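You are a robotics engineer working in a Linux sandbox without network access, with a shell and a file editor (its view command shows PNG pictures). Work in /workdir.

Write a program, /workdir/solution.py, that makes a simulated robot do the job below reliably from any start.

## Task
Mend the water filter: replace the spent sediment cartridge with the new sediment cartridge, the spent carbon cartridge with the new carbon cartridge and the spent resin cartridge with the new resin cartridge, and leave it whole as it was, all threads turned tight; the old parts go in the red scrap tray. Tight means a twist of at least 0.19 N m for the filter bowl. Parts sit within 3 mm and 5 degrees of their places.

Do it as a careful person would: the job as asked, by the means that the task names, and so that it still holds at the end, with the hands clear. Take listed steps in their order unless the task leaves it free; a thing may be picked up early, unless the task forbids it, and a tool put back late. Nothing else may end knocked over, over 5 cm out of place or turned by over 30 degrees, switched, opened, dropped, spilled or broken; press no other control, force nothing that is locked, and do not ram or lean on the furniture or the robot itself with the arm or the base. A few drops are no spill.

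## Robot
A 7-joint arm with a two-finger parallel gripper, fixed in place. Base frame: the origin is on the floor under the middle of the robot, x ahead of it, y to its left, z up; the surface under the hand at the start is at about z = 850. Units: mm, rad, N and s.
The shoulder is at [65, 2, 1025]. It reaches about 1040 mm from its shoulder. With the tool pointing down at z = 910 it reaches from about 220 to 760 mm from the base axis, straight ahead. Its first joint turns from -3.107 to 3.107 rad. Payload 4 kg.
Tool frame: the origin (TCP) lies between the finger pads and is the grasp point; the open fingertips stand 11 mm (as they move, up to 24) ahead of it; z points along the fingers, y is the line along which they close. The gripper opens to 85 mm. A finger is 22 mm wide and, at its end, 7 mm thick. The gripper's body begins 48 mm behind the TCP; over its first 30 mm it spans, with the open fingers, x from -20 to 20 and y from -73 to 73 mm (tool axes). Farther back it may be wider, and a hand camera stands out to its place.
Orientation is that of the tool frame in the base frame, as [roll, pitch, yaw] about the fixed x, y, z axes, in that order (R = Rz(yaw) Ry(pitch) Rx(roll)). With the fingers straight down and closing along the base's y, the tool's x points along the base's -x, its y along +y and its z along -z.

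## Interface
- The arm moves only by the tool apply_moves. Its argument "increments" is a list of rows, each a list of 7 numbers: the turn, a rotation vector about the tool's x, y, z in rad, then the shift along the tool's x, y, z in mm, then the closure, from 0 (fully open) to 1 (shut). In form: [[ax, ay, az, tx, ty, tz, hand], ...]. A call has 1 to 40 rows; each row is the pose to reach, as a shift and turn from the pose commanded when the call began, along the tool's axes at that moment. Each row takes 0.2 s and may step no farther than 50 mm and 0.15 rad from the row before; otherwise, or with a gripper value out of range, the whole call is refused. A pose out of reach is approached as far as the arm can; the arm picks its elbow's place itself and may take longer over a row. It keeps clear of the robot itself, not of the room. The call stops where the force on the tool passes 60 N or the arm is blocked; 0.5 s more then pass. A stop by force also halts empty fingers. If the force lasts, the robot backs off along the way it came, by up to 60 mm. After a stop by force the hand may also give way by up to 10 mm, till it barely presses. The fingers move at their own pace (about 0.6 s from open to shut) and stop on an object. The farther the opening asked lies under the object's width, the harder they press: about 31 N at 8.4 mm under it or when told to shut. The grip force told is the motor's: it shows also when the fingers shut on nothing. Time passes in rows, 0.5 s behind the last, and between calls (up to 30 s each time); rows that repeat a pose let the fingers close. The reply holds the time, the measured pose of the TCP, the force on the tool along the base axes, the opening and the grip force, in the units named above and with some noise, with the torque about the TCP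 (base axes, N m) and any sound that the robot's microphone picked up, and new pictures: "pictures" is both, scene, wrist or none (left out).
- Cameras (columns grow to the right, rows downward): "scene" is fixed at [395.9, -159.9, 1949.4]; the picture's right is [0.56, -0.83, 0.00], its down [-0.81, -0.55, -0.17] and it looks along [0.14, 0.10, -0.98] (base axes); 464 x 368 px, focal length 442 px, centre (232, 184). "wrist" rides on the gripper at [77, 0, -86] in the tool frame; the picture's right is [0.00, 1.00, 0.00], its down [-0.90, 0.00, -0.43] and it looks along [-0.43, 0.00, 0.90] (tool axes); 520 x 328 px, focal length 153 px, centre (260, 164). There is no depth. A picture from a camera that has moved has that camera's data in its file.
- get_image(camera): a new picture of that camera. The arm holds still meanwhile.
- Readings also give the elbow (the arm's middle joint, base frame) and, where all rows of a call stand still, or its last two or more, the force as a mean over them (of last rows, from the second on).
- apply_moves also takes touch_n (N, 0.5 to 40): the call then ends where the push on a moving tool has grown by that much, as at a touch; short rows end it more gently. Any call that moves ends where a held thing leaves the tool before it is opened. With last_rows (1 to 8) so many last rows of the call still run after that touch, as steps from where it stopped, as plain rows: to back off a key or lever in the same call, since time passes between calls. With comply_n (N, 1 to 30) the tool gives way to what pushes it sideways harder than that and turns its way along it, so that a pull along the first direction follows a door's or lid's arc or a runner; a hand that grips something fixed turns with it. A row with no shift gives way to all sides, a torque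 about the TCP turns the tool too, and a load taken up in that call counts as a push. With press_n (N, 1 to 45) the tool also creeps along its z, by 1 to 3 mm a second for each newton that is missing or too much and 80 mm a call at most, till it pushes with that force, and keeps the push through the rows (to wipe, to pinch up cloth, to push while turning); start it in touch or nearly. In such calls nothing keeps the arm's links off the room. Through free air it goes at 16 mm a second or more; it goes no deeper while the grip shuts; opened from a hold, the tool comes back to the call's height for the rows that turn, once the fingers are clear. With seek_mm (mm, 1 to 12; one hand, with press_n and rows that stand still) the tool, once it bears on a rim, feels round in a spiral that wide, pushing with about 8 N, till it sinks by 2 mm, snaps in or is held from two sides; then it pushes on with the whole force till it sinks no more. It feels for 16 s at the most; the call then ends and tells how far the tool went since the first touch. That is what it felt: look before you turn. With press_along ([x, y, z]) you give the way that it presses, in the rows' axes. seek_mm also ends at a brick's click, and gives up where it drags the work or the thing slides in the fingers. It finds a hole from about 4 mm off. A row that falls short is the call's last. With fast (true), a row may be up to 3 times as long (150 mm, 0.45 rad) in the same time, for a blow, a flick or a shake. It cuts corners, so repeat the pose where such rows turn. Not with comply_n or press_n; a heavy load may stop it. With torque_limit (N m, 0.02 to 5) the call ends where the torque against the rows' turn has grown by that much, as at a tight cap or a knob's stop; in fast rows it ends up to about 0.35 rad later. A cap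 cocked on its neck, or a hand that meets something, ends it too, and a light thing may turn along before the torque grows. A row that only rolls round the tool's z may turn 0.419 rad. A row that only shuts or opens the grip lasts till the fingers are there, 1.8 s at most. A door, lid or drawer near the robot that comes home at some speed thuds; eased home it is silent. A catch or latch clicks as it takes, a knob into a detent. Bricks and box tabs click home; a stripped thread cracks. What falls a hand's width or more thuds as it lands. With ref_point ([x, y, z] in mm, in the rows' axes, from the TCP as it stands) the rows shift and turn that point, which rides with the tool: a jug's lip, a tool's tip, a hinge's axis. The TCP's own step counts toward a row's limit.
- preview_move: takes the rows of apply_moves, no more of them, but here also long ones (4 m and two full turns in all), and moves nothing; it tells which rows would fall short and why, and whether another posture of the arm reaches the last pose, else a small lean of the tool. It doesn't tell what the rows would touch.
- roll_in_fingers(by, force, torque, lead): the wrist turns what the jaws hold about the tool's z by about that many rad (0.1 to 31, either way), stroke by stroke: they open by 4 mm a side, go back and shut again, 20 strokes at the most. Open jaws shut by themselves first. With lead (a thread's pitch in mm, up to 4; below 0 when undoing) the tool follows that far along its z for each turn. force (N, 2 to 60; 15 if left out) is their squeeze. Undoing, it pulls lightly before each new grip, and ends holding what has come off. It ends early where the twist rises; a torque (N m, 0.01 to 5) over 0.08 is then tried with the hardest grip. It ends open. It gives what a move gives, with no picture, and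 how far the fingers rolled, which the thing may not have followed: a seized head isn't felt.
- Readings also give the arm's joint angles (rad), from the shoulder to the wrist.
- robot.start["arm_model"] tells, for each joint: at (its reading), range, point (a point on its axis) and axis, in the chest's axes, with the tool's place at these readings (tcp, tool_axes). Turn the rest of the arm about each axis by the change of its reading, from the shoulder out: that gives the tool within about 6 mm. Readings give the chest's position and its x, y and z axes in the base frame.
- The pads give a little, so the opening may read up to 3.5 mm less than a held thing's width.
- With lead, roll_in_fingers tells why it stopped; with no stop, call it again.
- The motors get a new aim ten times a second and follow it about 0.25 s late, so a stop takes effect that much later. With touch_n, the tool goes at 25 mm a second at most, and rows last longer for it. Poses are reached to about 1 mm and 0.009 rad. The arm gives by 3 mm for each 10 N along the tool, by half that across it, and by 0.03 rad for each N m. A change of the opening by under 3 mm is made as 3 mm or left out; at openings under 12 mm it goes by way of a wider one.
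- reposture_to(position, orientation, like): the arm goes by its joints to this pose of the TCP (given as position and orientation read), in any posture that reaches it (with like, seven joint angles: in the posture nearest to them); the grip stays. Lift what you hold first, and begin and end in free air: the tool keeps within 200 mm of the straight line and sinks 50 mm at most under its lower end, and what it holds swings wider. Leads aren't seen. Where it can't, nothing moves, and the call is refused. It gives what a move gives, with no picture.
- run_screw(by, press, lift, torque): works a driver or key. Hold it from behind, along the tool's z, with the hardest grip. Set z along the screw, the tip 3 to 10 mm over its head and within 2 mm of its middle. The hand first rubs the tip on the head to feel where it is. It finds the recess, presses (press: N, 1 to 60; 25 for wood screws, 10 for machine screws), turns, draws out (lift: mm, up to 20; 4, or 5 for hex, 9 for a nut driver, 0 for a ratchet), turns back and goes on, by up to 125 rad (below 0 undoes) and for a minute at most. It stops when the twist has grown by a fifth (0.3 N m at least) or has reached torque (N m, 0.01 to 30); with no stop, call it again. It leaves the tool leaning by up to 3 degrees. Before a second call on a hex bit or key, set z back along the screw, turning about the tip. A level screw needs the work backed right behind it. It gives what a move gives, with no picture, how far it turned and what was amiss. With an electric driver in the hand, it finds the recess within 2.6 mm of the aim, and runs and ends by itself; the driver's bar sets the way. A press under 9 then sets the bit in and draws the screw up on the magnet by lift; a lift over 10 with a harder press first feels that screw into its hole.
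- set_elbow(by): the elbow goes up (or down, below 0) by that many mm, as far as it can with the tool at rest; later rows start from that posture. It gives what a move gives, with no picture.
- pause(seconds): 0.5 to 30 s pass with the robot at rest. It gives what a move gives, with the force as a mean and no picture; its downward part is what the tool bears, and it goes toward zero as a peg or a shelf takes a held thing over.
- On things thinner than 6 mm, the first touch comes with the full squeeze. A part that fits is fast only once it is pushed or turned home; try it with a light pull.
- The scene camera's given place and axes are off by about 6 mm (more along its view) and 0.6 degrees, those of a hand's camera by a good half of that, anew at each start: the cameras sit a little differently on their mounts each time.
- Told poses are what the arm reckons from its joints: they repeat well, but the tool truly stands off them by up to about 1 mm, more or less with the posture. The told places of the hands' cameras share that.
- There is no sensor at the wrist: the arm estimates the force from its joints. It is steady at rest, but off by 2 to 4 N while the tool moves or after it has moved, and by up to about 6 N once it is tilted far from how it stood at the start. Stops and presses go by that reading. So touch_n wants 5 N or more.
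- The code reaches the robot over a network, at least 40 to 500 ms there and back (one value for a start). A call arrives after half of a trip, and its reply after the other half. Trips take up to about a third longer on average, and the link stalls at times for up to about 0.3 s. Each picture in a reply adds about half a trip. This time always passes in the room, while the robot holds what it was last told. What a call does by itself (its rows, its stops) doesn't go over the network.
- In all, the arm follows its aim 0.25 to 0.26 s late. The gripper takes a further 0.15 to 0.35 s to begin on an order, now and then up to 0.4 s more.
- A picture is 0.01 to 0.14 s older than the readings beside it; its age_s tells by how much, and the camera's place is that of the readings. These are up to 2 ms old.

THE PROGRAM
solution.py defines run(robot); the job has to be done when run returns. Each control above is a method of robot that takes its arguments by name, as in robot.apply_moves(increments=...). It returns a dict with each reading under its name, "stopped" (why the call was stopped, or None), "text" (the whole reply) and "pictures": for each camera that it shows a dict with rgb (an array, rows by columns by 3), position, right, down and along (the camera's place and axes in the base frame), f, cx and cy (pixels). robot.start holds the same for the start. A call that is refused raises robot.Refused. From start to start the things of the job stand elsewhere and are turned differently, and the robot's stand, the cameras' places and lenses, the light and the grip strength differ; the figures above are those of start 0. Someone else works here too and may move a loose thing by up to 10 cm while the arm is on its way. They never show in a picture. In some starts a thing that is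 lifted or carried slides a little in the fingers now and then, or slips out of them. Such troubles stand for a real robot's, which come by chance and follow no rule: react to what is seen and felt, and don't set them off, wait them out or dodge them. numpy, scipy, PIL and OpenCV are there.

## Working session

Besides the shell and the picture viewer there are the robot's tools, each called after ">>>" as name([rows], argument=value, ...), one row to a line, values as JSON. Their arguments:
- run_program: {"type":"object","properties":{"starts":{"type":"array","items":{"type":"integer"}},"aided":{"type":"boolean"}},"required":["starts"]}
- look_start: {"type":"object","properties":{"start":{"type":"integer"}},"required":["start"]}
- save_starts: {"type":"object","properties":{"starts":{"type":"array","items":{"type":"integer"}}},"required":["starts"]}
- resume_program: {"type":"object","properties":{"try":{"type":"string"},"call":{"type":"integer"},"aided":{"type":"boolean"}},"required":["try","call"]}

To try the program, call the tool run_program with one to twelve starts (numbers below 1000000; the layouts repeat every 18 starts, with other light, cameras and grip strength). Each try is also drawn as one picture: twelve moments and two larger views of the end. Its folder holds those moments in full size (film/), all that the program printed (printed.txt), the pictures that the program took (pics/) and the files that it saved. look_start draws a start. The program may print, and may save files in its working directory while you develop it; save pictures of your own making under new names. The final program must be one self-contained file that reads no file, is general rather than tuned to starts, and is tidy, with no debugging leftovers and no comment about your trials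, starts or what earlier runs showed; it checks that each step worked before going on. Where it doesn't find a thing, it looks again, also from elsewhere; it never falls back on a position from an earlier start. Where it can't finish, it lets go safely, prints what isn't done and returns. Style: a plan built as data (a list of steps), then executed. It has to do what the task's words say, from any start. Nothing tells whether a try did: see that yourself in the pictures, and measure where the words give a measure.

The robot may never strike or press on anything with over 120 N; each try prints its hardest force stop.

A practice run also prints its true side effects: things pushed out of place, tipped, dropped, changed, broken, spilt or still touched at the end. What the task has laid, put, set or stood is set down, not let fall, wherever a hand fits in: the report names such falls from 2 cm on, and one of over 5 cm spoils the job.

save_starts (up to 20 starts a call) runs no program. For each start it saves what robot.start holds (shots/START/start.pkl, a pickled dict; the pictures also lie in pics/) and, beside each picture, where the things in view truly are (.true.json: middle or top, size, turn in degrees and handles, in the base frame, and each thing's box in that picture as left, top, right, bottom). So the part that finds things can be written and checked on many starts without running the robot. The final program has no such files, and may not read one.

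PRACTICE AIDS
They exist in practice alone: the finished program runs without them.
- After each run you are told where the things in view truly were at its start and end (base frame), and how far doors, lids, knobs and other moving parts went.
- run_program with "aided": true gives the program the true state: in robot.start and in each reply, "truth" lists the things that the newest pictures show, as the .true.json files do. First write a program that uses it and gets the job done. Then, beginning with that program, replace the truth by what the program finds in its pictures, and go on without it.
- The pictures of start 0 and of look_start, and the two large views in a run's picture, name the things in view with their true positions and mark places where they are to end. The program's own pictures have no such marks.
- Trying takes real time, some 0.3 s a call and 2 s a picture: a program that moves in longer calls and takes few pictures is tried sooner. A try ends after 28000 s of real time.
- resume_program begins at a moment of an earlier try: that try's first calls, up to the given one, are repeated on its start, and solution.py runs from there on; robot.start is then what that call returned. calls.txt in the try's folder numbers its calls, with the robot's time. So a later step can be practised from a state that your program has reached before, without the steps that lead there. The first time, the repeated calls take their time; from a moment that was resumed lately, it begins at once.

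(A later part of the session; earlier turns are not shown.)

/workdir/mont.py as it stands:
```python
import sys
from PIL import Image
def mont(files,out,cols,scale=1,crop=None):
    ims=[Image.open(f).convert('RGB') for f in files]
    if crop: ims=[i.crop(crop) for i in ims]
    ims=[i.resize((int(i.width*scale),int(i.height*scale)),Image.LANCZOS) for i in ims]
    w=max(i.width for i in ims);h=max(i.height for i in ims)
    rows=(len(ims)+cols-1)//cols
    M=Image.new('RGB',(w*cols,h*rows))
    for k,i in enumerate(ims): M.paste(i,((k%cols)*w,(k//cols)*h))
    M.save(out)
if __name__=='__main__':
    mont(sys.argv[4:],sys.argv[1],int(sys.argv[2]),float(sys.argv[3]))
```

>>> run_program(starts=[10,12,16,7,3,4,5,13], aided=true)

```text
start 10: the program ran to its end; ended at 125 s after 59 calls; force stops 0; side effects: none; picture: runs/008_start10/film.png
truly, at the start (base frame, mm): water filter base middle [282.0, -533.0, 876.0], turned -94.0 degrees; new sediment cartridge middle [606.0, -343.0, 896.0], turned 60.0 degrees; new carbon cartridge middle [482.0, -469.0, 896.0], turned -91.0 degrees; new resin cartridge middle [465.0, -238.0, 896.0], turned 33.0 degrees; steady bar middle [282.0, -533.0, 995.0], turned -94.0 degrees; filter bowl middle [288.0, -451.0, 943.0], turned -94.0 degrees; filter bowl middle [282.0, -533.0, 943.0], turned -94.0 degrees; filter bowl middle [276.0, -614.0, 943.0], turned -94.0 degrees; spent sediment cartridge middle [288.0, -451.0, 932.0], turned -94.0 degrees; spent carbon cartridge middle [282.0, -533.0, 932.0], turned -94.0 degrees; spent resin cartridge middle [276.0, -614.0, 932.0], turned -94.0 degrees; red scrap tray top [130.0, -773.0, 854.0], turned -131.0 degrees; toilet roll middle [124.0, -279.0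, 900.0], turned -122.0 degrees; empty shampoo bottle middle [67.0, -477.0, 907.0], turned -138.0 degrees; guest soap middle [265.0, -138.0, 862.0], turned -133.0 degrees; amber shade middle [392.0, -96.0, 857.0], turned -134.0 degrees
truly, at the end (base frame, mm): water filter base middle [282.0, -533.0, 876.0], turned -94.0 degrees; new sediment cartridge middle [606.0, -344.0, 896.0], turned 60.0 degrees; new carbon cartridge middle [482.0, -469.0, 896.0], turned -91.0 degrees; new resin cartridge middle [464.0, -237.0, 896.0], turned 33.0 degrees; steady bar middle [282.0, -533.0, 995.0], turned -94.0 degrees; filter bowl middle [288.0, -451.0, 943.0], turned -94.0 degrees; filter bowl middle [282.0, -533.0, 943.0], turned -94.0 degrees; filter bowl middle [276.0, -614.0, 943.0], turned -94.0 degrees; spent carbon cartridge middle [282.0, -533.0, 932.0], turned -94.0 degrees; spent resin cartridge middle [276.0, -614.0, 932.0], turned -94.0 degrees; red scrap tray top [130.0, -773.0, 854.0], turned -131.0 degrees; uv sanitizer start button middle [157.0, -872.0, 888.0], slid to -0.0 (shut 0.0, open 3.0); red scrap tray middle [130.0, -773.0, 865.0], turned -131.0 degrees; uv sanitizer lid middle [261.0, -869.0, 922.0], turned to -0.0 degrees (shut 0.0, open 105.0); uv sanitizer middle [261.0, -870.0, 882.0], turned -135.0 degrees; gold ring middle [-59.0, -825.0, 857.0], turned 45.0 degrees
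truly, parts that move: nail lamp start button slides from 0 (shut) to 3 (open) mm: -0 at the start, -0 to -0 on the way, -0 at the end; uv sanitizer lid turns from 0 (shut) to 105 (open) degrees: -0 at the start, -0 to -0 on the way, -0 at the end; toothbrush button slides from 0 (shut) to 3 (open) mm: -0 at the start, -0 to -0 on the way, -0 at the end; battery tester button slides from 0 (shut) to 3 (open) mm: -0 at the start, -0 to -0 on the way, -0 at the end; saturday lid of the weekly pill box turns from 0 (shut) to 120 (open) degrees: -0 at the start, -0 to -0 on the way, -0 at the end; friday lid of the weekly pill box turns from 0 (shut) to 120 (open) degrees: -0 at the start, -0 to -0 on the way, -0 at the end; uv sanitizer start button slides from 0 (shut) to 3 (open) mm: -0 at the start, -0 to -0 on the way, -0 at the end

start 12: the program ran to its end; ended at 126 s after 57 calls; force stops 0; side effects: none; picture: runs/008_start12/film.png
truly, at the start (base frame, mm): water filter base middle [682.0, -50.0, 876.0], turned -130.0 degrees; new sediment cartridge middle [593.0, 203.0, 896.0], turned -36.0 degrees; new carbon cartridge middle [587.0, 323.0, 896.0], turned 63.0 degrees; new resin cartridge middle [765.0, 188.0, 896.0], turned 22.0 degrees; steady bar middle [682.0, -50.0, 995.0], turned -130.0 degrees; filter bowl middle [736.0, 13.0, 943.0], turned -130.0 degrees; filter bowl middle [682.0, -50.0, 943.0], turned -130.0 degrees; filter bowl middle [629.0, -112.0, 943.0], turned -130.0 degrees; spent sediment cartridge middle [736.0, 13.0, 932.0], turned -130.0 degrees; spent carbon cartridge middle [682.0, -50.0, 932.0], turned -130.0 degrees; spent resin cartridge middle [629.0, -112.0, 932.0], turned -130.0 degrees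; red scrap tray top [675.0, -316.0, 854.0], turned -99.0 degrees; empty shampoo bottle middle [485.0, -140.0, 907.0], turned -93.0 degrees; toilet roll middle [385.0, 40.0, 900.0], turned -77.0 degrees; red scrap tray middle [675.0, -316.0, 865.0], turned -99.0 degrees
truly, at the end (base frame, mm): water filter base middle [682.0, -50.0, 876.0], turned -130.0 degrees; new sediment cartridge middle [594.0, 203.0, 896.0], turned -36.0 degrees; new carbon cartridge middle [587.0, 324.0, 896.0], turned 65.0 degrees; new resin cartridge middle [594.0, 22.0, 869.0], turned 128.0 degrees; steady bar middle [683.0, -49.0, 995.0], turned -130.0 degrees; filter bowl middle [736.0, 13.0, 943.0], turned -130.0 degrees; filter bowl middle [682.0, -50.0, 943.0], turned -130.0 degrees; filter bowl middle [629.0, -112.0, 943.0], turned -130.0 degrees; spent sediment cartridge middle [736.0, 13.0, 932.0], turned -130.0 degrees; spent carbon cartridge middle [682.0, -50.0, 932.0], turned -130.0 degrees; spent resin cartridge middle [629.0, -112.0, 932.0], turned -130.0 degrees; red scrap tray top [675.0, -316.0, 854.0], turned -99.0 degrees; red scrap tray middle [675.0, -316.0, 865.0], turned -99.0 degrees; uv sanitizer start button middle [828.0, -355.0, 888.0], slid to -0.0 (shut 0.0, open 3.0); gold ring middle [642.0, -475.0, 857.0], turned 90.0 degrees; uv sanitizer lid middle [899.0, -280.0, 922.0], turned to -0.0 degrees (shut 0.0, open 105.0)
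truly, parts that move: nail lamp start button slides from 0 (shut) to 3 (open) mm: -0 at the start, -0 to -0 on the way, -0 at the end; saturday lid of the weekly pill box turns from 0 (shut) to 120 (open) degrees: -0 at the start, -0 to -0 on the way, -0 at the end; friday lid of the weekly pill box turns from 0 (shut) to 120 (open) degrees: -0 at the start, -0 to -0 on the way, -0 at the end; battery tester button slides from 0 (shut) to 3 (open) mm: -0 at the start, -0 to -0 on the way, -0 at the end; uv sanitizer start button slides from 0 (shut) to 3 (open) mm: -0 at the start, -0 to -0 on the way, -0 at the end; uv sanitizer lid turns from 0 (shut) to 105 (open) degrees: -0 at the start, -0 to -0 on the way, -0 at the end
  ! bardown None [ 682.  -50. 1008.] [ 681.8  -49.7 1012.3] [-0.06  0.83  0.07  0.7  -0.05  1.62 -2.16]
  ! barclear None [ 682.  -50. 1060.] [ 681.6  -50.9 1055.1] [-0.07  0.84  0.08  0.54 -0.06  1.76 -2.16]
    back carbon 86.6 in hand [-0.5  0.1 37.7] [ 0.4  0.1 40.5] 1 36.9 [588.0, 323.0, 1001.0] 
  ! up resin stopped in row 6: the held thing left the tool; the commanded pose is now the measured one [ 601.  144. 1110.] [ 601.5  144.4 1110.8] [-0.05  0.42 -0.5   1.21  0.24  1.26 -0.17]
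   up resin ['heard: thud']
    back resin 116.6 in hand [-12.1   0.3  37. ] [-249.6  117.9  103.9] 90 0.0 [595.0, 21.0, 869.0]

start 16: the program ran to its end; ended at 121 s after 58 calls; force stops 0; side effects: none; picture: runs/008_start16/film.png
truly, at the start (base frame, mm): water filter base middle [527.0, -46.0, 876.0], turned -109.0 degrees; new sediment cartridge middle [487.0, 301.0, 896.0], turned -178.0 degrees; new carbon cartridge middle [660.0, 264.0, 896.0], turned -95.0 degrees; new resin cartridge middle [490.0, 165.0, 896.0], turned -178.0 degrees; steady bar middle [527.0, -46.0, 995.0], turned -109.0 degrees; filter bowl middle [554.0, 32.0, 943.0], turned -109.0 degrees; filter bowl middle [527.0, -46.0, 943.0], turned -109.0 degrees; filter bowl middle [500.0, -123.0, 943.0], turned -109.0 degrees; spent sediment cartridge middle [554.0, 32.0, 932.0], turned -109.0 degrees; spent carbon cartridge middle [527.0, -46.0, 932.0], turned -109.0 degrees; spent resin cartridge middle [500.0, -123.0, 932.0], turned -109.0 degrees; red scrap tray top [578.0, -317.0, 854.0], turned -80.0 degrees; empty shampoo bottle middle [385.0, -140.0, 907.0], turned -93.0 degrees; toilet roll middle [285.0, 40.0, 900.0], turned -77.0 degrees; red scrap tray middle [578.0, -317.0, 865.0], turned -80.0 degrees; nail lamp start button middle [767.0, -51.0, 958.0], slid to -0.0 (shut 0.0, open 3.0)
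truly, at the end (base frame, mm): water filter base middle [527.0, -46.0, 876.0], turned -109.0 degrees; new sediment cartridge middle [487.0, 302.0, 896.0], turned -177.0 degrees; new carbon cartridge middle [660.0, 264.0, 896.0], turned -95.0 degrees; new resin cartridge middle [489.0, 165.0, 896.0], turned -178.0 degrees; steady bar middle [527.0, -45.0, 995.0], turned -109.0 degrees; filter bowl middle [554.0, 32.0, 943.0], turned -109.0 degrees; filter bowl middle [527.0, -46.0, 943.0], turned -109.0 degrees; filter bowl middle [500.0, -123.0, 943.0], turned -109.0 degrees; spent sediment cartridge middle [554.0, 32.0, 932.0], turned -109.0 degrees; spent carbon cartridge middle [527.0, -46.0, 932.0], turned -109.0 degrees; spent resin cartridge middle [500.0, -123.0, 932.0], turned -109.0 degrees; red scrap tray top [578.0, -317.0, 854.0], turned -80.0 degrees; red scrap tray middle [578.0, -317.0, 865.0], turned -80.0 degrees; uv sanitizer start button middle [728.0, -355.0, 888.0], slid to -0.0 (shut 0.0, open 3.0); gold ring middle [542.0, -475.0, 857.0], turned 90.0 degrees; uv sanitizer lid middle [799.0, -280.0, 922.0], turned to -0.0 degrees (shut 0.0, open 105.0)
truly, parts that move: nail lamp start button slides from 0 (shut) to 3 (open) mm: -0 at the start, -0 to -0 on the way, -0 at the end; saturday lid of the weekly pill box turns from 0 (shut) to 120 (open) degrees: -0 at the start, -0 to -0 on the way, -0 at the end; friday lid of the weekly pill box turns from 0 (shut) to 120 (open) degrees: -0 at the start, -0 to -0 on the way, -0 at the end; battery tester button slides from 0 (shut) to 3 (open) mm: -0 at the start, -0 to -0 on the way, -0 at the end; uv sanitizer start button slides from 0 (shut) to 3 (open) mm: -0 at the start, -0 to -0 on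 the way, -0 at the end; uv sanitizer lid turns from 0 (shut) to 105 (open) degrees: -0 at the start, -0 to -0 on the way, -0 at the end

start 7: the program ran to its end; ended at 103 s after 58 calls; force stops 0; side effects: none; picture: runs/008_start7/film.png
truly, at the start (base frame, mm): water filter base middle [613.0, -162.0, 876.0], turned -90.0 degrees; new sediment cartridge middle [676.0, 60.0, 896.0], turned 15.0 degrees; new carbon cartridge middle [502.0, 1.0, 896.0], turned -163.0 degrees; new resin cartridge middle [486.0, 159.0, 896.0], turned 151.0 degrees; steady bar middle [613.0, -162.0, 995.0], turned -90.0 degrees; filter bowl middle [613.0, -80.0, 943.0], turned -90.0 degrees; filter bowl middle [613.0, -162.0, 943.0], turned -90.0 degrees; filter bowl middle [613.0, -244.0, 943.0], turned -90.0 degrees; spent sediment cartridge middle [613.0, -80.0, 932.0], turned -90.0 degrees; spent carbon cartridge middle [613.0, -162.0, 932.0], turned -90.0 degrees; spent resin cartridge middle [613.0, -244.0, 932.0], turned -90.0 degrees; red scrap tray top [513.0, -428.0, 854.0], turned -86.0 degrees; empty shampoo bottle middle [385.0, -290.0, 907.0], turned -93.0 degrees; toilet roll middle [285.0, -110.0, 900.0], turned -77.0 degrees; red scrap tray middle [513.0, -428.0, 865.0], turned -86.0 degrees
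truly, at the end (base frame, mm): water filter base middle [613.0, -162.0, 876.0], turned -90.0 degrees; new sediment cartridge middle [676.0, 59.0, 896.0], turned 15.0 degrees; new carbon cartridge middle [502.0, 1.0, 896.0], turned -163.0 degrees; new resin cartridge middle [487.0, 159.0, 896.0], turned 151.0 degrees; steady bar middle [613.0, -162.0, 995.0], turned -90.0 degrees; filter bowl middle [613.0, -80.0, 943.0], turned -90.0 degrees; filter bowl middle [613.0, -162.0, 943.0], turned -90.0 degrees; filter bowl middle [613.0, -244.0, 943.0], turned -90.0 degrees; spent sediment cartridge middle [613.0, -80.0, 932.0], turned -90.0 degrees; spent carbon cartridge middle [613.0, -162.0, 932.0], turned -90.0 degrees; spent resin cartridge middle [613.0, -244.0, 932.0], turned -90.0 degrees; red scrap tray top [513.0, -428.0, 854.0], turned -86.0 degrees; red scrap tray middle [513.0, -428.0, 865.0], turned -86.0 degrees; empty shampoo bottle middle [385.0, -290.0, 907.0], turned -93.0 degrees; gold ring middle [542.0, -625.0, 857.0], turned 90.0 degrees; uv sanitizer start button middle [728.0, -505.0, 888.0], slid to -0.0 (shut 0.0, open 3.0)
truly, parts that move: nail lamp start button slides from 0 (shut) to 3 (open) mm: -0 at the start, -0 to -0 on the way, -0 at the end; uv sanitizer lid turns from 0 (shut) to 105 (open) degrees: -0 at the start, -0 to -0 on the way, -0 at the end; battery tester button slides from 0 (shut) to 3 (open) mm: -0 at the start, -0 to -0 on the way, -0 at the end; saturday lid of the weekly pill box turns from 0 (shut) to 120 (open) degrees: -0 at the start, -0 to -0 on the way, -0 at the end; friday lid of the weekly pill box turns from 0 (shut) to 120 (open) degrees: -0 at the start, -0 to -0 on the way, -0 at the end; thursday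 lid of the weekly pill box turns from 0 (shut) to 120 (open) degrees: -0 at the start, -0 to -0 on the way, -0 at the end; wednesday lid of the weekly pill box turns from 0 (shut) to 120 (open) degrees: -0 at the start, -0 to -0 on the way, -0 at the end; uv sanitizer start button slides from 0 (shut) to 3 (open) mm: -0 at the start, -0 to -0 on the way, -0 at the end

start 3: the program ran to its end; ended at 116 s after 58 calls; force stops 0; side effects: none; picture: runs/008_start3/film.png
truly, at the start (base frame, mm): water filter base middle [587.0, -41.0, 876.0], turned -63.0 degrees; new sediment cartridge middle [688.0, 230.0, 896.0], turned 49.0 degrees; new carbon cartridge middle [668.0, 302.0, 896.0], turned -34.0 degrees; new resin cartridge middle [488.0, 231.0, 896.0], turned 86.0 degrees; steady bar middle [587.0, -41.0, 995.0], turned -63.0 degrees; filter bowl middle [549.0, 32.0, 943.0], turned -63.0 degrees; filter bowl middle [587.0, -41.0, 943.0], turned -63.0 degrees; filter bowl middle [625.0, -114.0, 943.0], turned -63.0 degrees; spent sediment cartridge middle [549.0, 32.0, 932.0], turned -63.0 degrees; spent carbon cartridge middle [587.0, -41.0, 932.0], turned -63.0 degrees; spent resin cartridge middle [625.0, -114.0, 932.0], turned -63.0 degrees; red scrap tray top [621.0, -314.0, 854.0], turned -102.0 degrees; empty shampoo bottle middle [385.0, -140.0, 907.0], turned -93.0 degrees; toilet roll middle [285.0, 40.0, 900.0], turned -77.0 degrees
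truly, at the end (base frame, mm): water filter base middle [587.0, -41.0, 876.0], turned -63.0 degrees; new sediment cartridge middle [688.0, 231.0, 896.0], turned 49.0 degrees; new carbon cartridge middle [668.0, 302.0, 896.0], turned -34.0 degrees; new resin cartridge middle [488.0, 232.0, 896.0], turned 86.0 degrees; steady bar middle [588.0, -40.0, 995.0], turned -63.0 degrees; filter bowl middle [549.0, 32.0, 943.0], turned -63.0 degrees; filter bowl middle [587.0, -41.0, 943.0], turned -63.0 degrees; filter bowl middle [625.0, -114.0, 943.0], turned -63.0 degrees; spent sediment cartridge middle [549.0, 32.0, 932.0], turned -63.0 degrees; spent carbon cartridge middle [587.0, -41.0, 932.0], turned -63.0 degrees; spent resin cartridge middle [625.0, -114.0, 932.0], turned -63.0 degrees; red scrap tray top [621.0, -314.0, 854.0], turned -102.0 degrees; red scrap tray middle [621.0, -314.0, 865.0], turned -102.0 degrees; uv sanitizer start button middle [728.0, -355.0, 888.0], slid to -0.0 (shut 0.0, open 3.0); uv sanitizer lid middle [799.0, -280.0, 922.0], turned to -0.0 degrees (shut 0.0, open 105.0); uv sanitizer middle [800.0, -280.0, 882.0], turned -90.0 degrees
truly, parts that move: nail lamp start button slides from 0 (shut) to 3 (open) mm: -0 at the start, -0 to -0 on the way, -0 at the end; battery tester button slides from 0 (shut) to 3 (open) mm: -0 at the start, -0 to -0 on the way, -0 at the end; toothbrush button slides from 0 (shut) to 3 (open) mm: -0 at the start, -0 to -0 on the way, -0 at the end; saturday lid of the weekly pill box turns from 0 (shut) to 120 (open) degrees: -0 at the start, -0 to -0 on the way, -0 at the end; uv sanitizer start button slides from 0 (shut) to 3 (open) mm: -0 at the start, -0 to -0 on the way, -0 at the end; uv sanitizer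 lid turns from 0 (shut) to 105 (open) degrees: -0 at the start, -0 to -0 on the way, -0 at the end

start 4: the program ran to its end; ended at 141 s after 58 calls; force stops 0; side effects: none; picture: runs/008_start4/film.png
truly, at the start (base frame, mm): water filter base middle [510.0, -49.0, 876.0], turned -97.0 degrees; new sediment cartridge middle [644.0, 116.0, 896.0], turned -58.0 degrees; new carbon cartridge middle [671.0, 240.0, 896.0], turned -172.0 degrees; new resin cartridge middle [556.0, 285.0, 901.0], turned -133.0 degrees; steady bar middle [510.0, -49.0, 995.0], turned -97.0 degrees; filter bowl middle [520.0, 33.0, 943.0], turned -97.0 degrees; filter bowl middle [510.0, -49.0, 943.0], turned -97.0 degrees; filter bowl middle [500.0, -130.0, 943.0], turned -97.0 degrees; spent sediment cartridge middle [520.0, 33.0, 932.0], turned -97.0 degrees; spent carbon cartridge middle [510.0, -49.0, 932.0], turned -97.0 degrees; spent resin cartridge middle [500.0, -130.0, 932.0], turned -97.0 degrees; red scrap tray top [516.0, -366.0, 854.0], turned -93.0 degrees; empty shampoo bottle middle [385.0, -190.0, 907.0], turned -93.0 degrees; red scrap tray middle [516.0, -366.0, 865.0], turned -93.0 degrees; toilet roll middle [285.0, -10.0, 900.0], turned -77.0 degrees; gold ring middle [542.0, -525.0, 857.0], turned 90.0 degrees
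truly, at the end (base frame, mm): water filter base middle [510.0, -49.0, 876.0], turned -97.0 degrees; new sediment cartridge middle [644.0, 115.0, 896.0], turned -58.0 degrees; new carbon cartridge middle [671.0, 240.0, 896.0], turned -172.0 degrees; new resin cartridge middle [556.0, 285.0, 901.0], turned -135.0 degrees; steady bar middle [510.0, -48.0, 995.0], turned -97.0 degrees; filter bowl middle [520.0, 33.0, 943.0], turned -97.0 degrees; filter bowl middle [510.0, -49.0, 943.0], turned -97.0 degrees; filter bowl middle [500.0, -130.0, 943.0], turned -97.0 degrees; spent sediment cartridge middle [520.0, 33.0, 932.0], turned -97.0 degrees; spent carbon cartridge middle [510.0, -49.0, 932.0], turned -97.0 degrees; spent resin cartridge middle [500.0, -130.0, 932.0], turned -97.0 degrees; red scrap tray top [516.0, -366.0, 854.0], turned -93.0 degrees; red scrap tray middle [516.0, -366.0, 865.0], turned -93.0 degrees; gold ring middle [542.0, -525.0, 857.0], turned 90.0 degrees; empty shampoo bottle middle [385.0, -190.0, 907.0], turned -93.0 degrees; uv sanitizer start button middle [728.0, -405.0, 888.0], slid to -0.0 (shut 0.0, open 3.0)
truly, parts that move: nail lamp start button slides from 0 (shut) to 3 (open) mm: -0 at the start, -0 to -0 on the way, -0 at the end; battery tester button slides from 0 (shut) to 3 (open) mm: -0 at the start, -0 to -0 on the way, -0 at the end; toothbrush button slides from 0 (shut) to 3 (open) mm: -0 at the start, -0 to -0 on the way, -0 at the end; saturday lid of the weekly pill box turns from 0 (shut) to 120 (open) degrees: -0 at the start, -0 to -0 on the way, -0 at the end; friday lid of the weekly pill box turns from 0 (shut) to 120 (open) degrees: -0 at the start, -0 to -0 on the way, -0 at the end; uv sanitizer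 start button slides from 0 (shut) to 3 (open) mm: -0 at the start, -0 to -0 on the way, -0 at the end

start 5: the program ran to its end; ended at 109 s after 58 calls; force stops 0; side effects: none; picture: runs/008_start5/film.png
truly, at the start (base frame, mm): water filter base middle [636.0, -47.0, 876.0], turned -100.0 degrees; new sediment cartridge middle [664.0, 179.0, 896.0], turned 104.0 degrees; new carbon cartridge middle [496.0, 164.0, 901.0], turned -96.0 degrees; new resin cartridge middle [656.0, 321.0, 896.0], turned 143.0 degrees; steady bar middle [636.0, -47.0, 995.0], turned -100.0 degrees; filter bowl middle [650.0, 34.0, 943.0], turned -100.0 degrees; filter bowl middle [636.0, -47.0, 943.0], turned -100.0 degrees; filter bowl middle [621.0, -127.0, 943.0], turned -100.0 degrees; spent sediment cartridge middle [650.0, 34.0, 932.0], turned -100.0 degrees; spent carbon cartridge middle [636.0, -47.0, 932.0], turned -100.0 degrees; spent resin cartridge middle [621.0, -127.0, 932.0], turned -100.0 degrees; red scrap tray top [590.0, -356.0, 854.0], turned -67.0 degrees; toilet roll middle [285.0, -10.0, 900.0], turned -77.0 degrees; guest soap middle [285.0, 190.0, 862.0], turned -88.0 degrees; empty shampoo bottle middle [385.0, -190.0, 907.0], turned -93.0 degrees; new cartridge tray middle [505.0, 242.0, 854.0], turned -96.0 degrees
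truly, at the end (base frame, mm): water filter base middle [636.0, -47.0, 876.0], turned -100.0 degrees; new sediment cartridge middle [664.0, 178.0, 896.0], turned 104.0 degrees; new carbon cartridge middle [497.0, 164.0, 901.0], turned -96.0 degrees; new resin cartridge middle [656.0, 321.0, 896.0], turned 142.0 degrees; steady bar middle [636.0, -46.0, 995.0], turned -100.0 degrees; filter bowl middle [650.0, 34.0, 943.0], turned -100.0 degrees; filter bowl middle [636.0, -47.0, 943.0], turned -100.0 degrees; filter bowl middle [621.0, -127.0, 943.0], turned -100.0 degrees; spent sediment cartridge middle [650.0, 34.0, 932.0], turned -100.0 degrees; spent carbon cartridge middle [636.0, -47.0, 932.0], turned -100.0 degrees; spent resin cartridge middle [621.0, -127.0, 932.0], turned -100.0 degrees; red scrap tray top [590.0, -356.0, 854.0], turned -67.0 degrees; red scrap tray middle [590.0, -356.0, 865.0], turned -67.0 degrees; uv sanitizer start button middle [728.0, -405.0, 888.0], slid to -0.0 (shut 0.0, open 3.0); uv sanitizer lid middle [799.0, -330.0, 922.0], turned to -0.0 degrees (shut 0.0, open 105.0); gold ring middle [542.0, -525.0, 857.0], turned 90.0 degrees
truly, parts that move: nail lamp start button slides from 0 (shut) to 3 (open) mm: -0 at the start, -0 to -0 on the way, -0 at the end; battery tester button slides from 0 (shut) to 3 (open) mm: -0 at the start, -0 to -0 on the way, -0 at the end; toothbrush button slides from 0 (shut) to 3 (open) mm: -0 at the start, -0 to -0 on the way, -0 at the end; saturday lid of the weekly pill box turns from 0 (shut) to 120 (open) degrees: -0 at the start, -0 to -0 on the way, -0 at the end; uv sanitizer start button slides from 0 (shut) to 3 (open) mm: -0 at the start, -0 to -0 on the way, -0 at the end;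 uv sanitizer lid turns from 0 (shut) to 105 (open) degrees: -0 at the start, -0 to -0 on the way, -0 at the end
  ! bardown None [ 636.  -47. 1008.] [ 636.1  -46.6 1012.5] [ 0.12  0.7   0.44  1.   -0.28  1.5  -1.5 ]
  ! barclear None [ 636.  -47. 1060.] [ 636.3  -47.1 1055.6] [ 0.1   0.69  0.44  0.86 -0.27  1.64 -1.51]

start 13: the program ran to its end; ended at 129 s after 58 calls; force stops 0; side effects: none; picture: runs/008_start13/film.png
truly, at the start (base frame, mm): water filter base middle [508.0, -51.0, 876.0], turned -87.0 degrees; new sediment cartridge middle [665.0, 228.0, 896.0], turned -23.0 degrees; new carbon cartridge middle [585.0, 361.0, 901.0], turned -176.0 degrees; new resin cartridge middle [488.0, 328.0, 896.0], turned -69.0 degrees; steady bar middle [508.0, -51.0, 995.0], turned -87.0 degrees; filter bowl middle [504.0, 31.0, 943.0], turned -87.0 degrees; filter bowl middle [508.0, -51.0, 943.0], turned -87.0 degrees; filter bowl middle [513.0, -133.0, 943.0], turned -87.0 degrees; spent sediment cartridge middle [504.0, 31.0, 932.0], turned -87.0 degrees; spent carbon cartridge middle [508.0, -51.0, 932.0], turned -87.0 degrees; spent resin cartridge middle [513.0, -133.0, 932.0], turned -87.0 degrees; red scrap tray top [621.0, -310.0, 854.0], turned -91.0 degrees; toilet roll middle [285.0, 40.0, 900.0], turned -77.0 degrees; guest soap middle [285.0, 240.0, 862.0], turned -88.0 degrees; empty shampoo bottle middle [385.0, -140.0, 907.0], turned -93.0 degrees; amber shade middle [345.0, 360.0, 857.0], turned -89.0 degrees
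truly, at the end (base frame, mm): water filter base middle [508.0, -51.0, 876.0], turned -87.0 degrees; new sediment cartridge middle [665.0, 228.0, 896.0], turned -24.0 degrees; new carbon cartridge middle [586.0, 361.0, 901.0], turned -177.0 degrees; new resin cartridge middle [489.0, 327.0, 896.0], turned -69.0 degrees; steady bar middle [508.0, -51.0, 995.0], turned -87.0 degrees; filter bowl middle [504.0, 31.0, 943.0], turned -87.0 degrees; filter bowl middle [508.0, -51.0, 943.0], turned -87.0 degrees; filter bowl middle [513.0, -133.0, 943.0], turned -87.0 degrees; spent sediment cartridge middle [504.0, 31.0, 932.0], turned -87.0 degrees; spent carbon cartridge middle [508.0, -51.0, 932.0], turned -87.0 degrees; spent resin cartridge middle [513.0, -133.0, 932.0], turned -87.0 degrees; red scrap tray top [621.0, -310.0, 854.0], turned -91.0 degrees; red scrap tray middle [621.0, -310.0, 865.0], turned -91.0 degrees; uv sanitizer start button middle [728.0, -355.0, 888.0], slid to -0.0 (shut 0.0, open 3.0); uv sanitizer lid middle [799.0, -280.0, 922.0], turned to -0.0 degrees (shut 0.0, open 105.0); uv sanitizer middle [800.0, -280.0, 882.0], turned -90.0 degrees
truly, parts that move: nail lamp start button slides from 0 (shut) to 3 (open) mm: -0 at the start, -0 to -0 on the way, -0 at the end; battery tester button slides from 0 (shut) to 3 (open) mm: -0 at the start, -0 to -0 on the way, -0 at the end; toothbrush button slides from 0 (shut) to 3 (open) mm: -0 at the start, -0 to -0 on the way, -0 at the end; saturday lid of the weekly pill box turns from 0 (shut) to 120 (open) degrees: -0 at the start, -0 to -0 on the way, -0 at the end; friday lid of the weekly pill box turns from 0 (shut) to 120 (open) degrees: -0 at the start, -0 to -0 on the way, -0 at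 the end; uv sanitizer start button slides from 0 (shut) to 3 (open) mm: -0 at the start, -0 to -0 on the way, -0 at the end; uv sanitizer lid turns from 0 (shut) to 105 (open) degrees: -0 at the start, -0 to -0 on the way, -0 at the end
```

```bash
cd /workdir
cat > data.py <<'E'
import pickle,glob,json,numpy as np
def starts():
    out=[]
    for s in range(18):
        d=pickle.load(open(f'shots/{s}/start.pkl','rb'))
        T={}
        for c in ('scene','wrist'):
            for t in json.load(open(f'shots/{s}/pics/000_{c}.true.json'))['things']: T[t['name']]=t
        out.append((s,d,T))
    return out
def logs():
    return {f.split('/')[1]:pickle.load(open(f,'rb')) for f in sorted(glob.glob('runs/00[78]*/log.pkl'))}
def proj(pic,X):
    d=np.asarray(X,float)-pic['position']
    z=d@pic['along']
    return np.stack([pic['cx']+pic['f']*(d@pic['right'])/z,pic['cy']+pic['f']*(d@pic['down'])/z],-1)
E
python3 - <<'E'
from data import *
from PIL import Image
L=logs()
ims=[]
for k,l in L.items():
    row=[e['pic']['rgb'] for e in l if e['cam']=='wrist' and e['tag'] in('survey','bar0','near resin','held carbon')][:4]
    ims.append(np.hstack(row))
im=np.vstack(ims[:3]+ims[4:7])
Image.fromarray(im).resize((int(im.shape[1]*.9),int(im.shape[0]*.9)),Image.LANCZOS).save('v/a.png'); print(list(L))
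E
```

```text
['007_start14', '007_start2', '008_start10', '008_start12', '008_start13', '008_start16', '008_start3', '008_start4', '008_start5', '008_start7']
```

View /workdir/v/a.png

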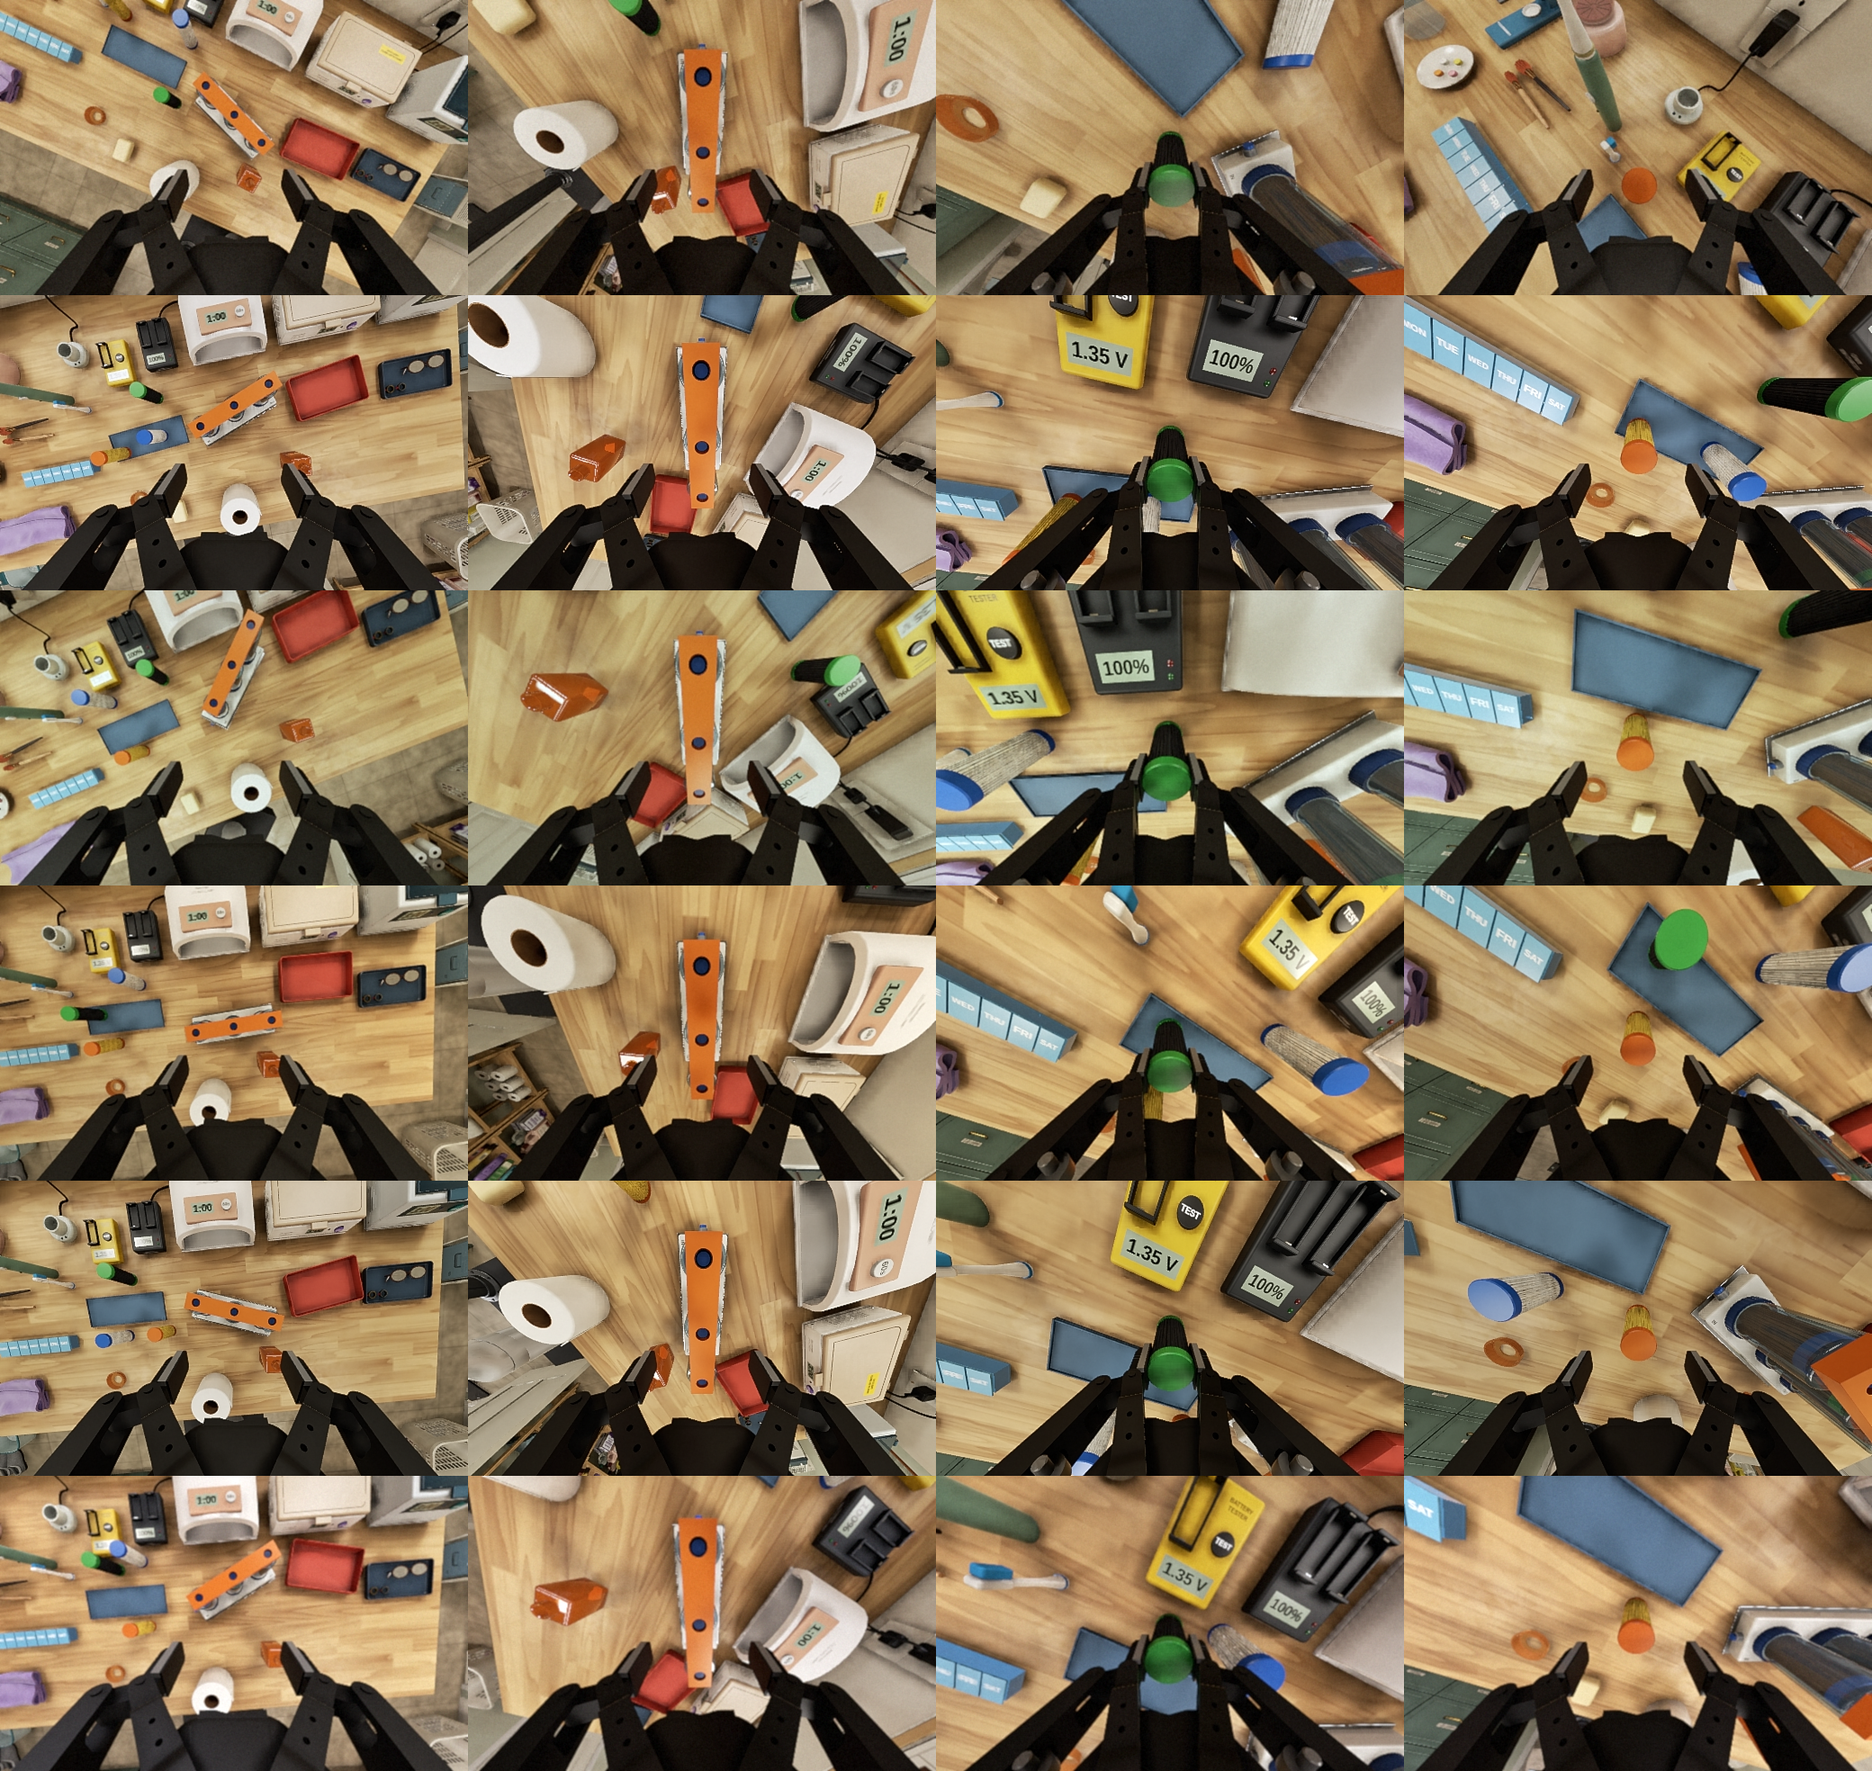

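```bash
cd /workdir; python3 - <<'E'
from data import *
import cv2,collections
np.set_printoptions(precision=2,suppress=True,linewidth=200)
L=logs()
for k in ['007_start14','008_start13']:
    T={}
    for e in L[k]:
        for t in e['truth']: T[t['name']]=t
    for n,t in T.items():
        if any(w in n for w in('tooth','brush','red scrap','cartridge tray','tester','charger','lamp','hair','dryer')): print(k,n,t.get('centre',t.get('top')),t.get('size'),t.get('foot_top_z'))
def wood(pic):
    a=pic['rgb'].reshape(-1,3).astype(float)
    ok=(a[:,0]>a[:,1]*1.08)&(a[:,0]<a[:,1]*1.55)&(a[:,1]>a[:,2]*1.25)&(a[:,1]<a[:,2]*2.2)&(a[:,0]>70)
    return np.median(a[ok],0),ok.mean()
S=collections.defaultdict(list)
def samp(pic,X):
    u=proj(pic,X); 
    if not(3<u[0]<pic['rgb'].shape[1]-3 and 3<u[1]<pic['rgb'].shape[0]-3): return None
    return np.median(pic['rgb'][int(u[1])-1:int(u[1])+2,int(u[0])-1:int(u[0])+2].reshape(-1,3),0)
for k,l in L.items():
    w0=[wood(e['pic'])[0] for e in l if e['cam']=='wrist']
    print(k,'wrist wood',np.median(w0,0),np.std(w0,0),'scene',wood([e for e in l if e['cam']=='scene'][0]['pic'])[0])
    for e in l:
        if e['cam']!='wrist': continue
        T={t['name']:t for t in e['truth']}; pic=e['pic']; w=wood(pic)[0]
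        for kind in('sediment','carbon','resin'):
            n='new %s cartridge'%kind
            if n in T and (e['tag']=='survey' or kind in e['tag']) and T[n]['tilt']<3:
                c=samp(pic,np.add(T[n]['centre'],[0,0,46]))
                if c is not None: S[kind].append(c/w)
        if e['tag'].startswith('bar'):
            t=T['steady bar']; d=np.array([np.cos(np.radians(t['yaw'])),np.sin(np.radians(t['yaw'])),0])
            for s in(-41,41): S['bar'].append(samp(pic,np.add(t['centre'],[0,0,8])+s*d)/w)
        if e['tag'] in('tray','survey') and 'red scrap tray' in T:
            t=T['red scrap tray']; c=samp(pic,t.get('top',t.get('centre')))
            if c is not None: S['tray'].append(c/w)
for k,v in S.items():
    a=np.clip(np.array(v)*[200,160,105],0,400)
    h=cv2.cvtColor(a[None].astype(np.float32)/255,cv2.COLOR_RGB2HSV)[0]; h[:,0]=(h[:,0]+30)%360-30
    print(k,len(v),'H',np.percentile(h[:,0],[0,5,50,95,100]),'S',np.percentile(h[:,1],[0,5,50,95,100]),'V',np.percentile(h[:,2],[0,5,50,95,100]))
E
```

```text
007_start14 red scrap tray [549.0, -59.0, 865.0] [210.0, 130.0, 30.0] [850.0, 880.0]
007_start14 nail lamp start button [767.0, 199.0, 958.0] None None
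007_start14 nail lamp [800.0, 235.0, 903.0] [220.0, 150.0, 106.0] [850.0, 956.0]
007_start14 battery charger [795.0, 435.0, 869.0] [90.0, 130.0, 38.0] [850.0, 888.0]
007_start14 battery tester button [778.0, 546.0, 874.0] None None
007_start14 new cartridge tray [570.0, 540.0, 854.0] [240.0, 90.0, 9.0] [850.0, 859.0]
007_start14 battery tester [770.0, 565.0, 867.0] [80.0, 120.0, 34.0] [850.0, 884.0]
007_start14 battery charger cord [904.0, 346.0, 888.0] None None
007_start14 worn brush head [698.0, 750.0, 1043.0] [18.0, 22.0, 84.0] [1001.0, 1085.0]
007_start14 new brush head [662.0, 700.0, 892.0] [18.0, 22.0, 84.0] [850.0, 934.0]
007_start14 electric toothbrush [700.0, 750.0, 925.0] [31.0, 31.0, 150.0] [850.0, 1000.0]
007_start14 toothbrush button [684.0, 750.0, 950.0] None None
008_start13 red scrap tray [621.0, -310.0, 865.0] [210.0, 130.0, 30.0] [850.0, 880.0]
008_start13 nail lamp start button [767.0, -51.0, 958.0] None None
008_start13 nail lamp [800.0, -15.0, 903.0] [220.0, 150.0, 106.0] [850.0, 956.0]
008_start13 battery tester button [778.0, 296.0, 874.0] None None
008_start13 new cartridge tray [570.0, 290.0, 854.0] [240.0, 90.0, 9.0] [850.0, 859.0]
008_start13 battery charger [795.0, 185.0, 869.0] [90.0, 130.0, 38.0] [850.0, 888.0]
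008_start13 battery tester [770.0, 315.0, 867.0] [80.0, 120.0, 34.0] [850.0, 884.0]
008_start13 new brush head [662.0, 450.0, 892.0] [18.0, 22.0, 84.0] [850.0, 934.0]
008_start13 toothbrush button [684.0, 500.0, 950.0] None None
008_start13 toothbrush charger [820.0, 435.0, 868.0] [72.0, 72.0, 36.0] [850.0, 886.0]
008_start13 electric toothbrush [700.0, 500.0, 925.0] [31.0, 31.0, 150.0] [850.0, 1000.0]
007_start14 wrist wood [187. 151. 101.] [11.76 10.78  8.18] scene [135. 111.  79.]
007_start2 wrist wood [192. 157. 107.] [8.5  8.24 5.96] scene [189. 150.  98.]
008_start10 wrist wood [177. 150.  98.] [ 9.7  10.06  6.86] scene [182. 149.  97.]
008_start12 wrist wood [202. 149.  98.] [10.3   8.48  5.87] scene [156. 128.  90.]
008_start13 wrist wood [181. 144.  92.] [9.86 7.76 4.96] scene [168. 134.  87.]
008_start16 wrist wood [180. 145.  97.] [9.67 9.58 7.04] scene [212. 155. 100.]
008_start3 wrist wood [191. 149. 103.] [13.45 12.95 10.31] scene [177. 134.  91.]
008_start4 wrist wood [176. 142.  96.] [8.46 7.8  5.97] scene [195. 152. 100.]
008_start5 wrist wood [177. 137.  91.] [8.23 7.39 5.3 ] scene [170. 133.  87.]
008_start7 wrist wood [186. 141.  94.] [11.36 10.97  8.42] scene [177. 137.  93.]
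sediment 115 H [214.15 215.55 218.71 220.77 222.55] S [0.26 0.5  0.72 0.77 0.82] V [0.37 0.38 0.54 0.83 0.89]
carbon 120 H [ 94.21 104.37 116.6  119.92 122.65] S [0.31 0.39 0.57 0.61 0.63] V [0.3  0.34 0.49 0.75 0.8 ]
tray 20 H [ 8.36  8.36  9.11  9.73 10.56] S [0.64 0.66 0.69 0.72 0.74] V [0.8  0.8  0.84 0.91 0.96]
bar 220 H [20.4  21.3  24.71 27.66 28.78] S [0.28 0.45 0.8  0.89 0.9 ] V [0.74 0.78 0.91 0.97 1.  ]
resin 115 H [17.6  18.42 20.21 27.03 28.54] S [0.5  0.69 0.8  0.88 0.94] V [0.53 0.54 0.69 0.94 1.02]
```

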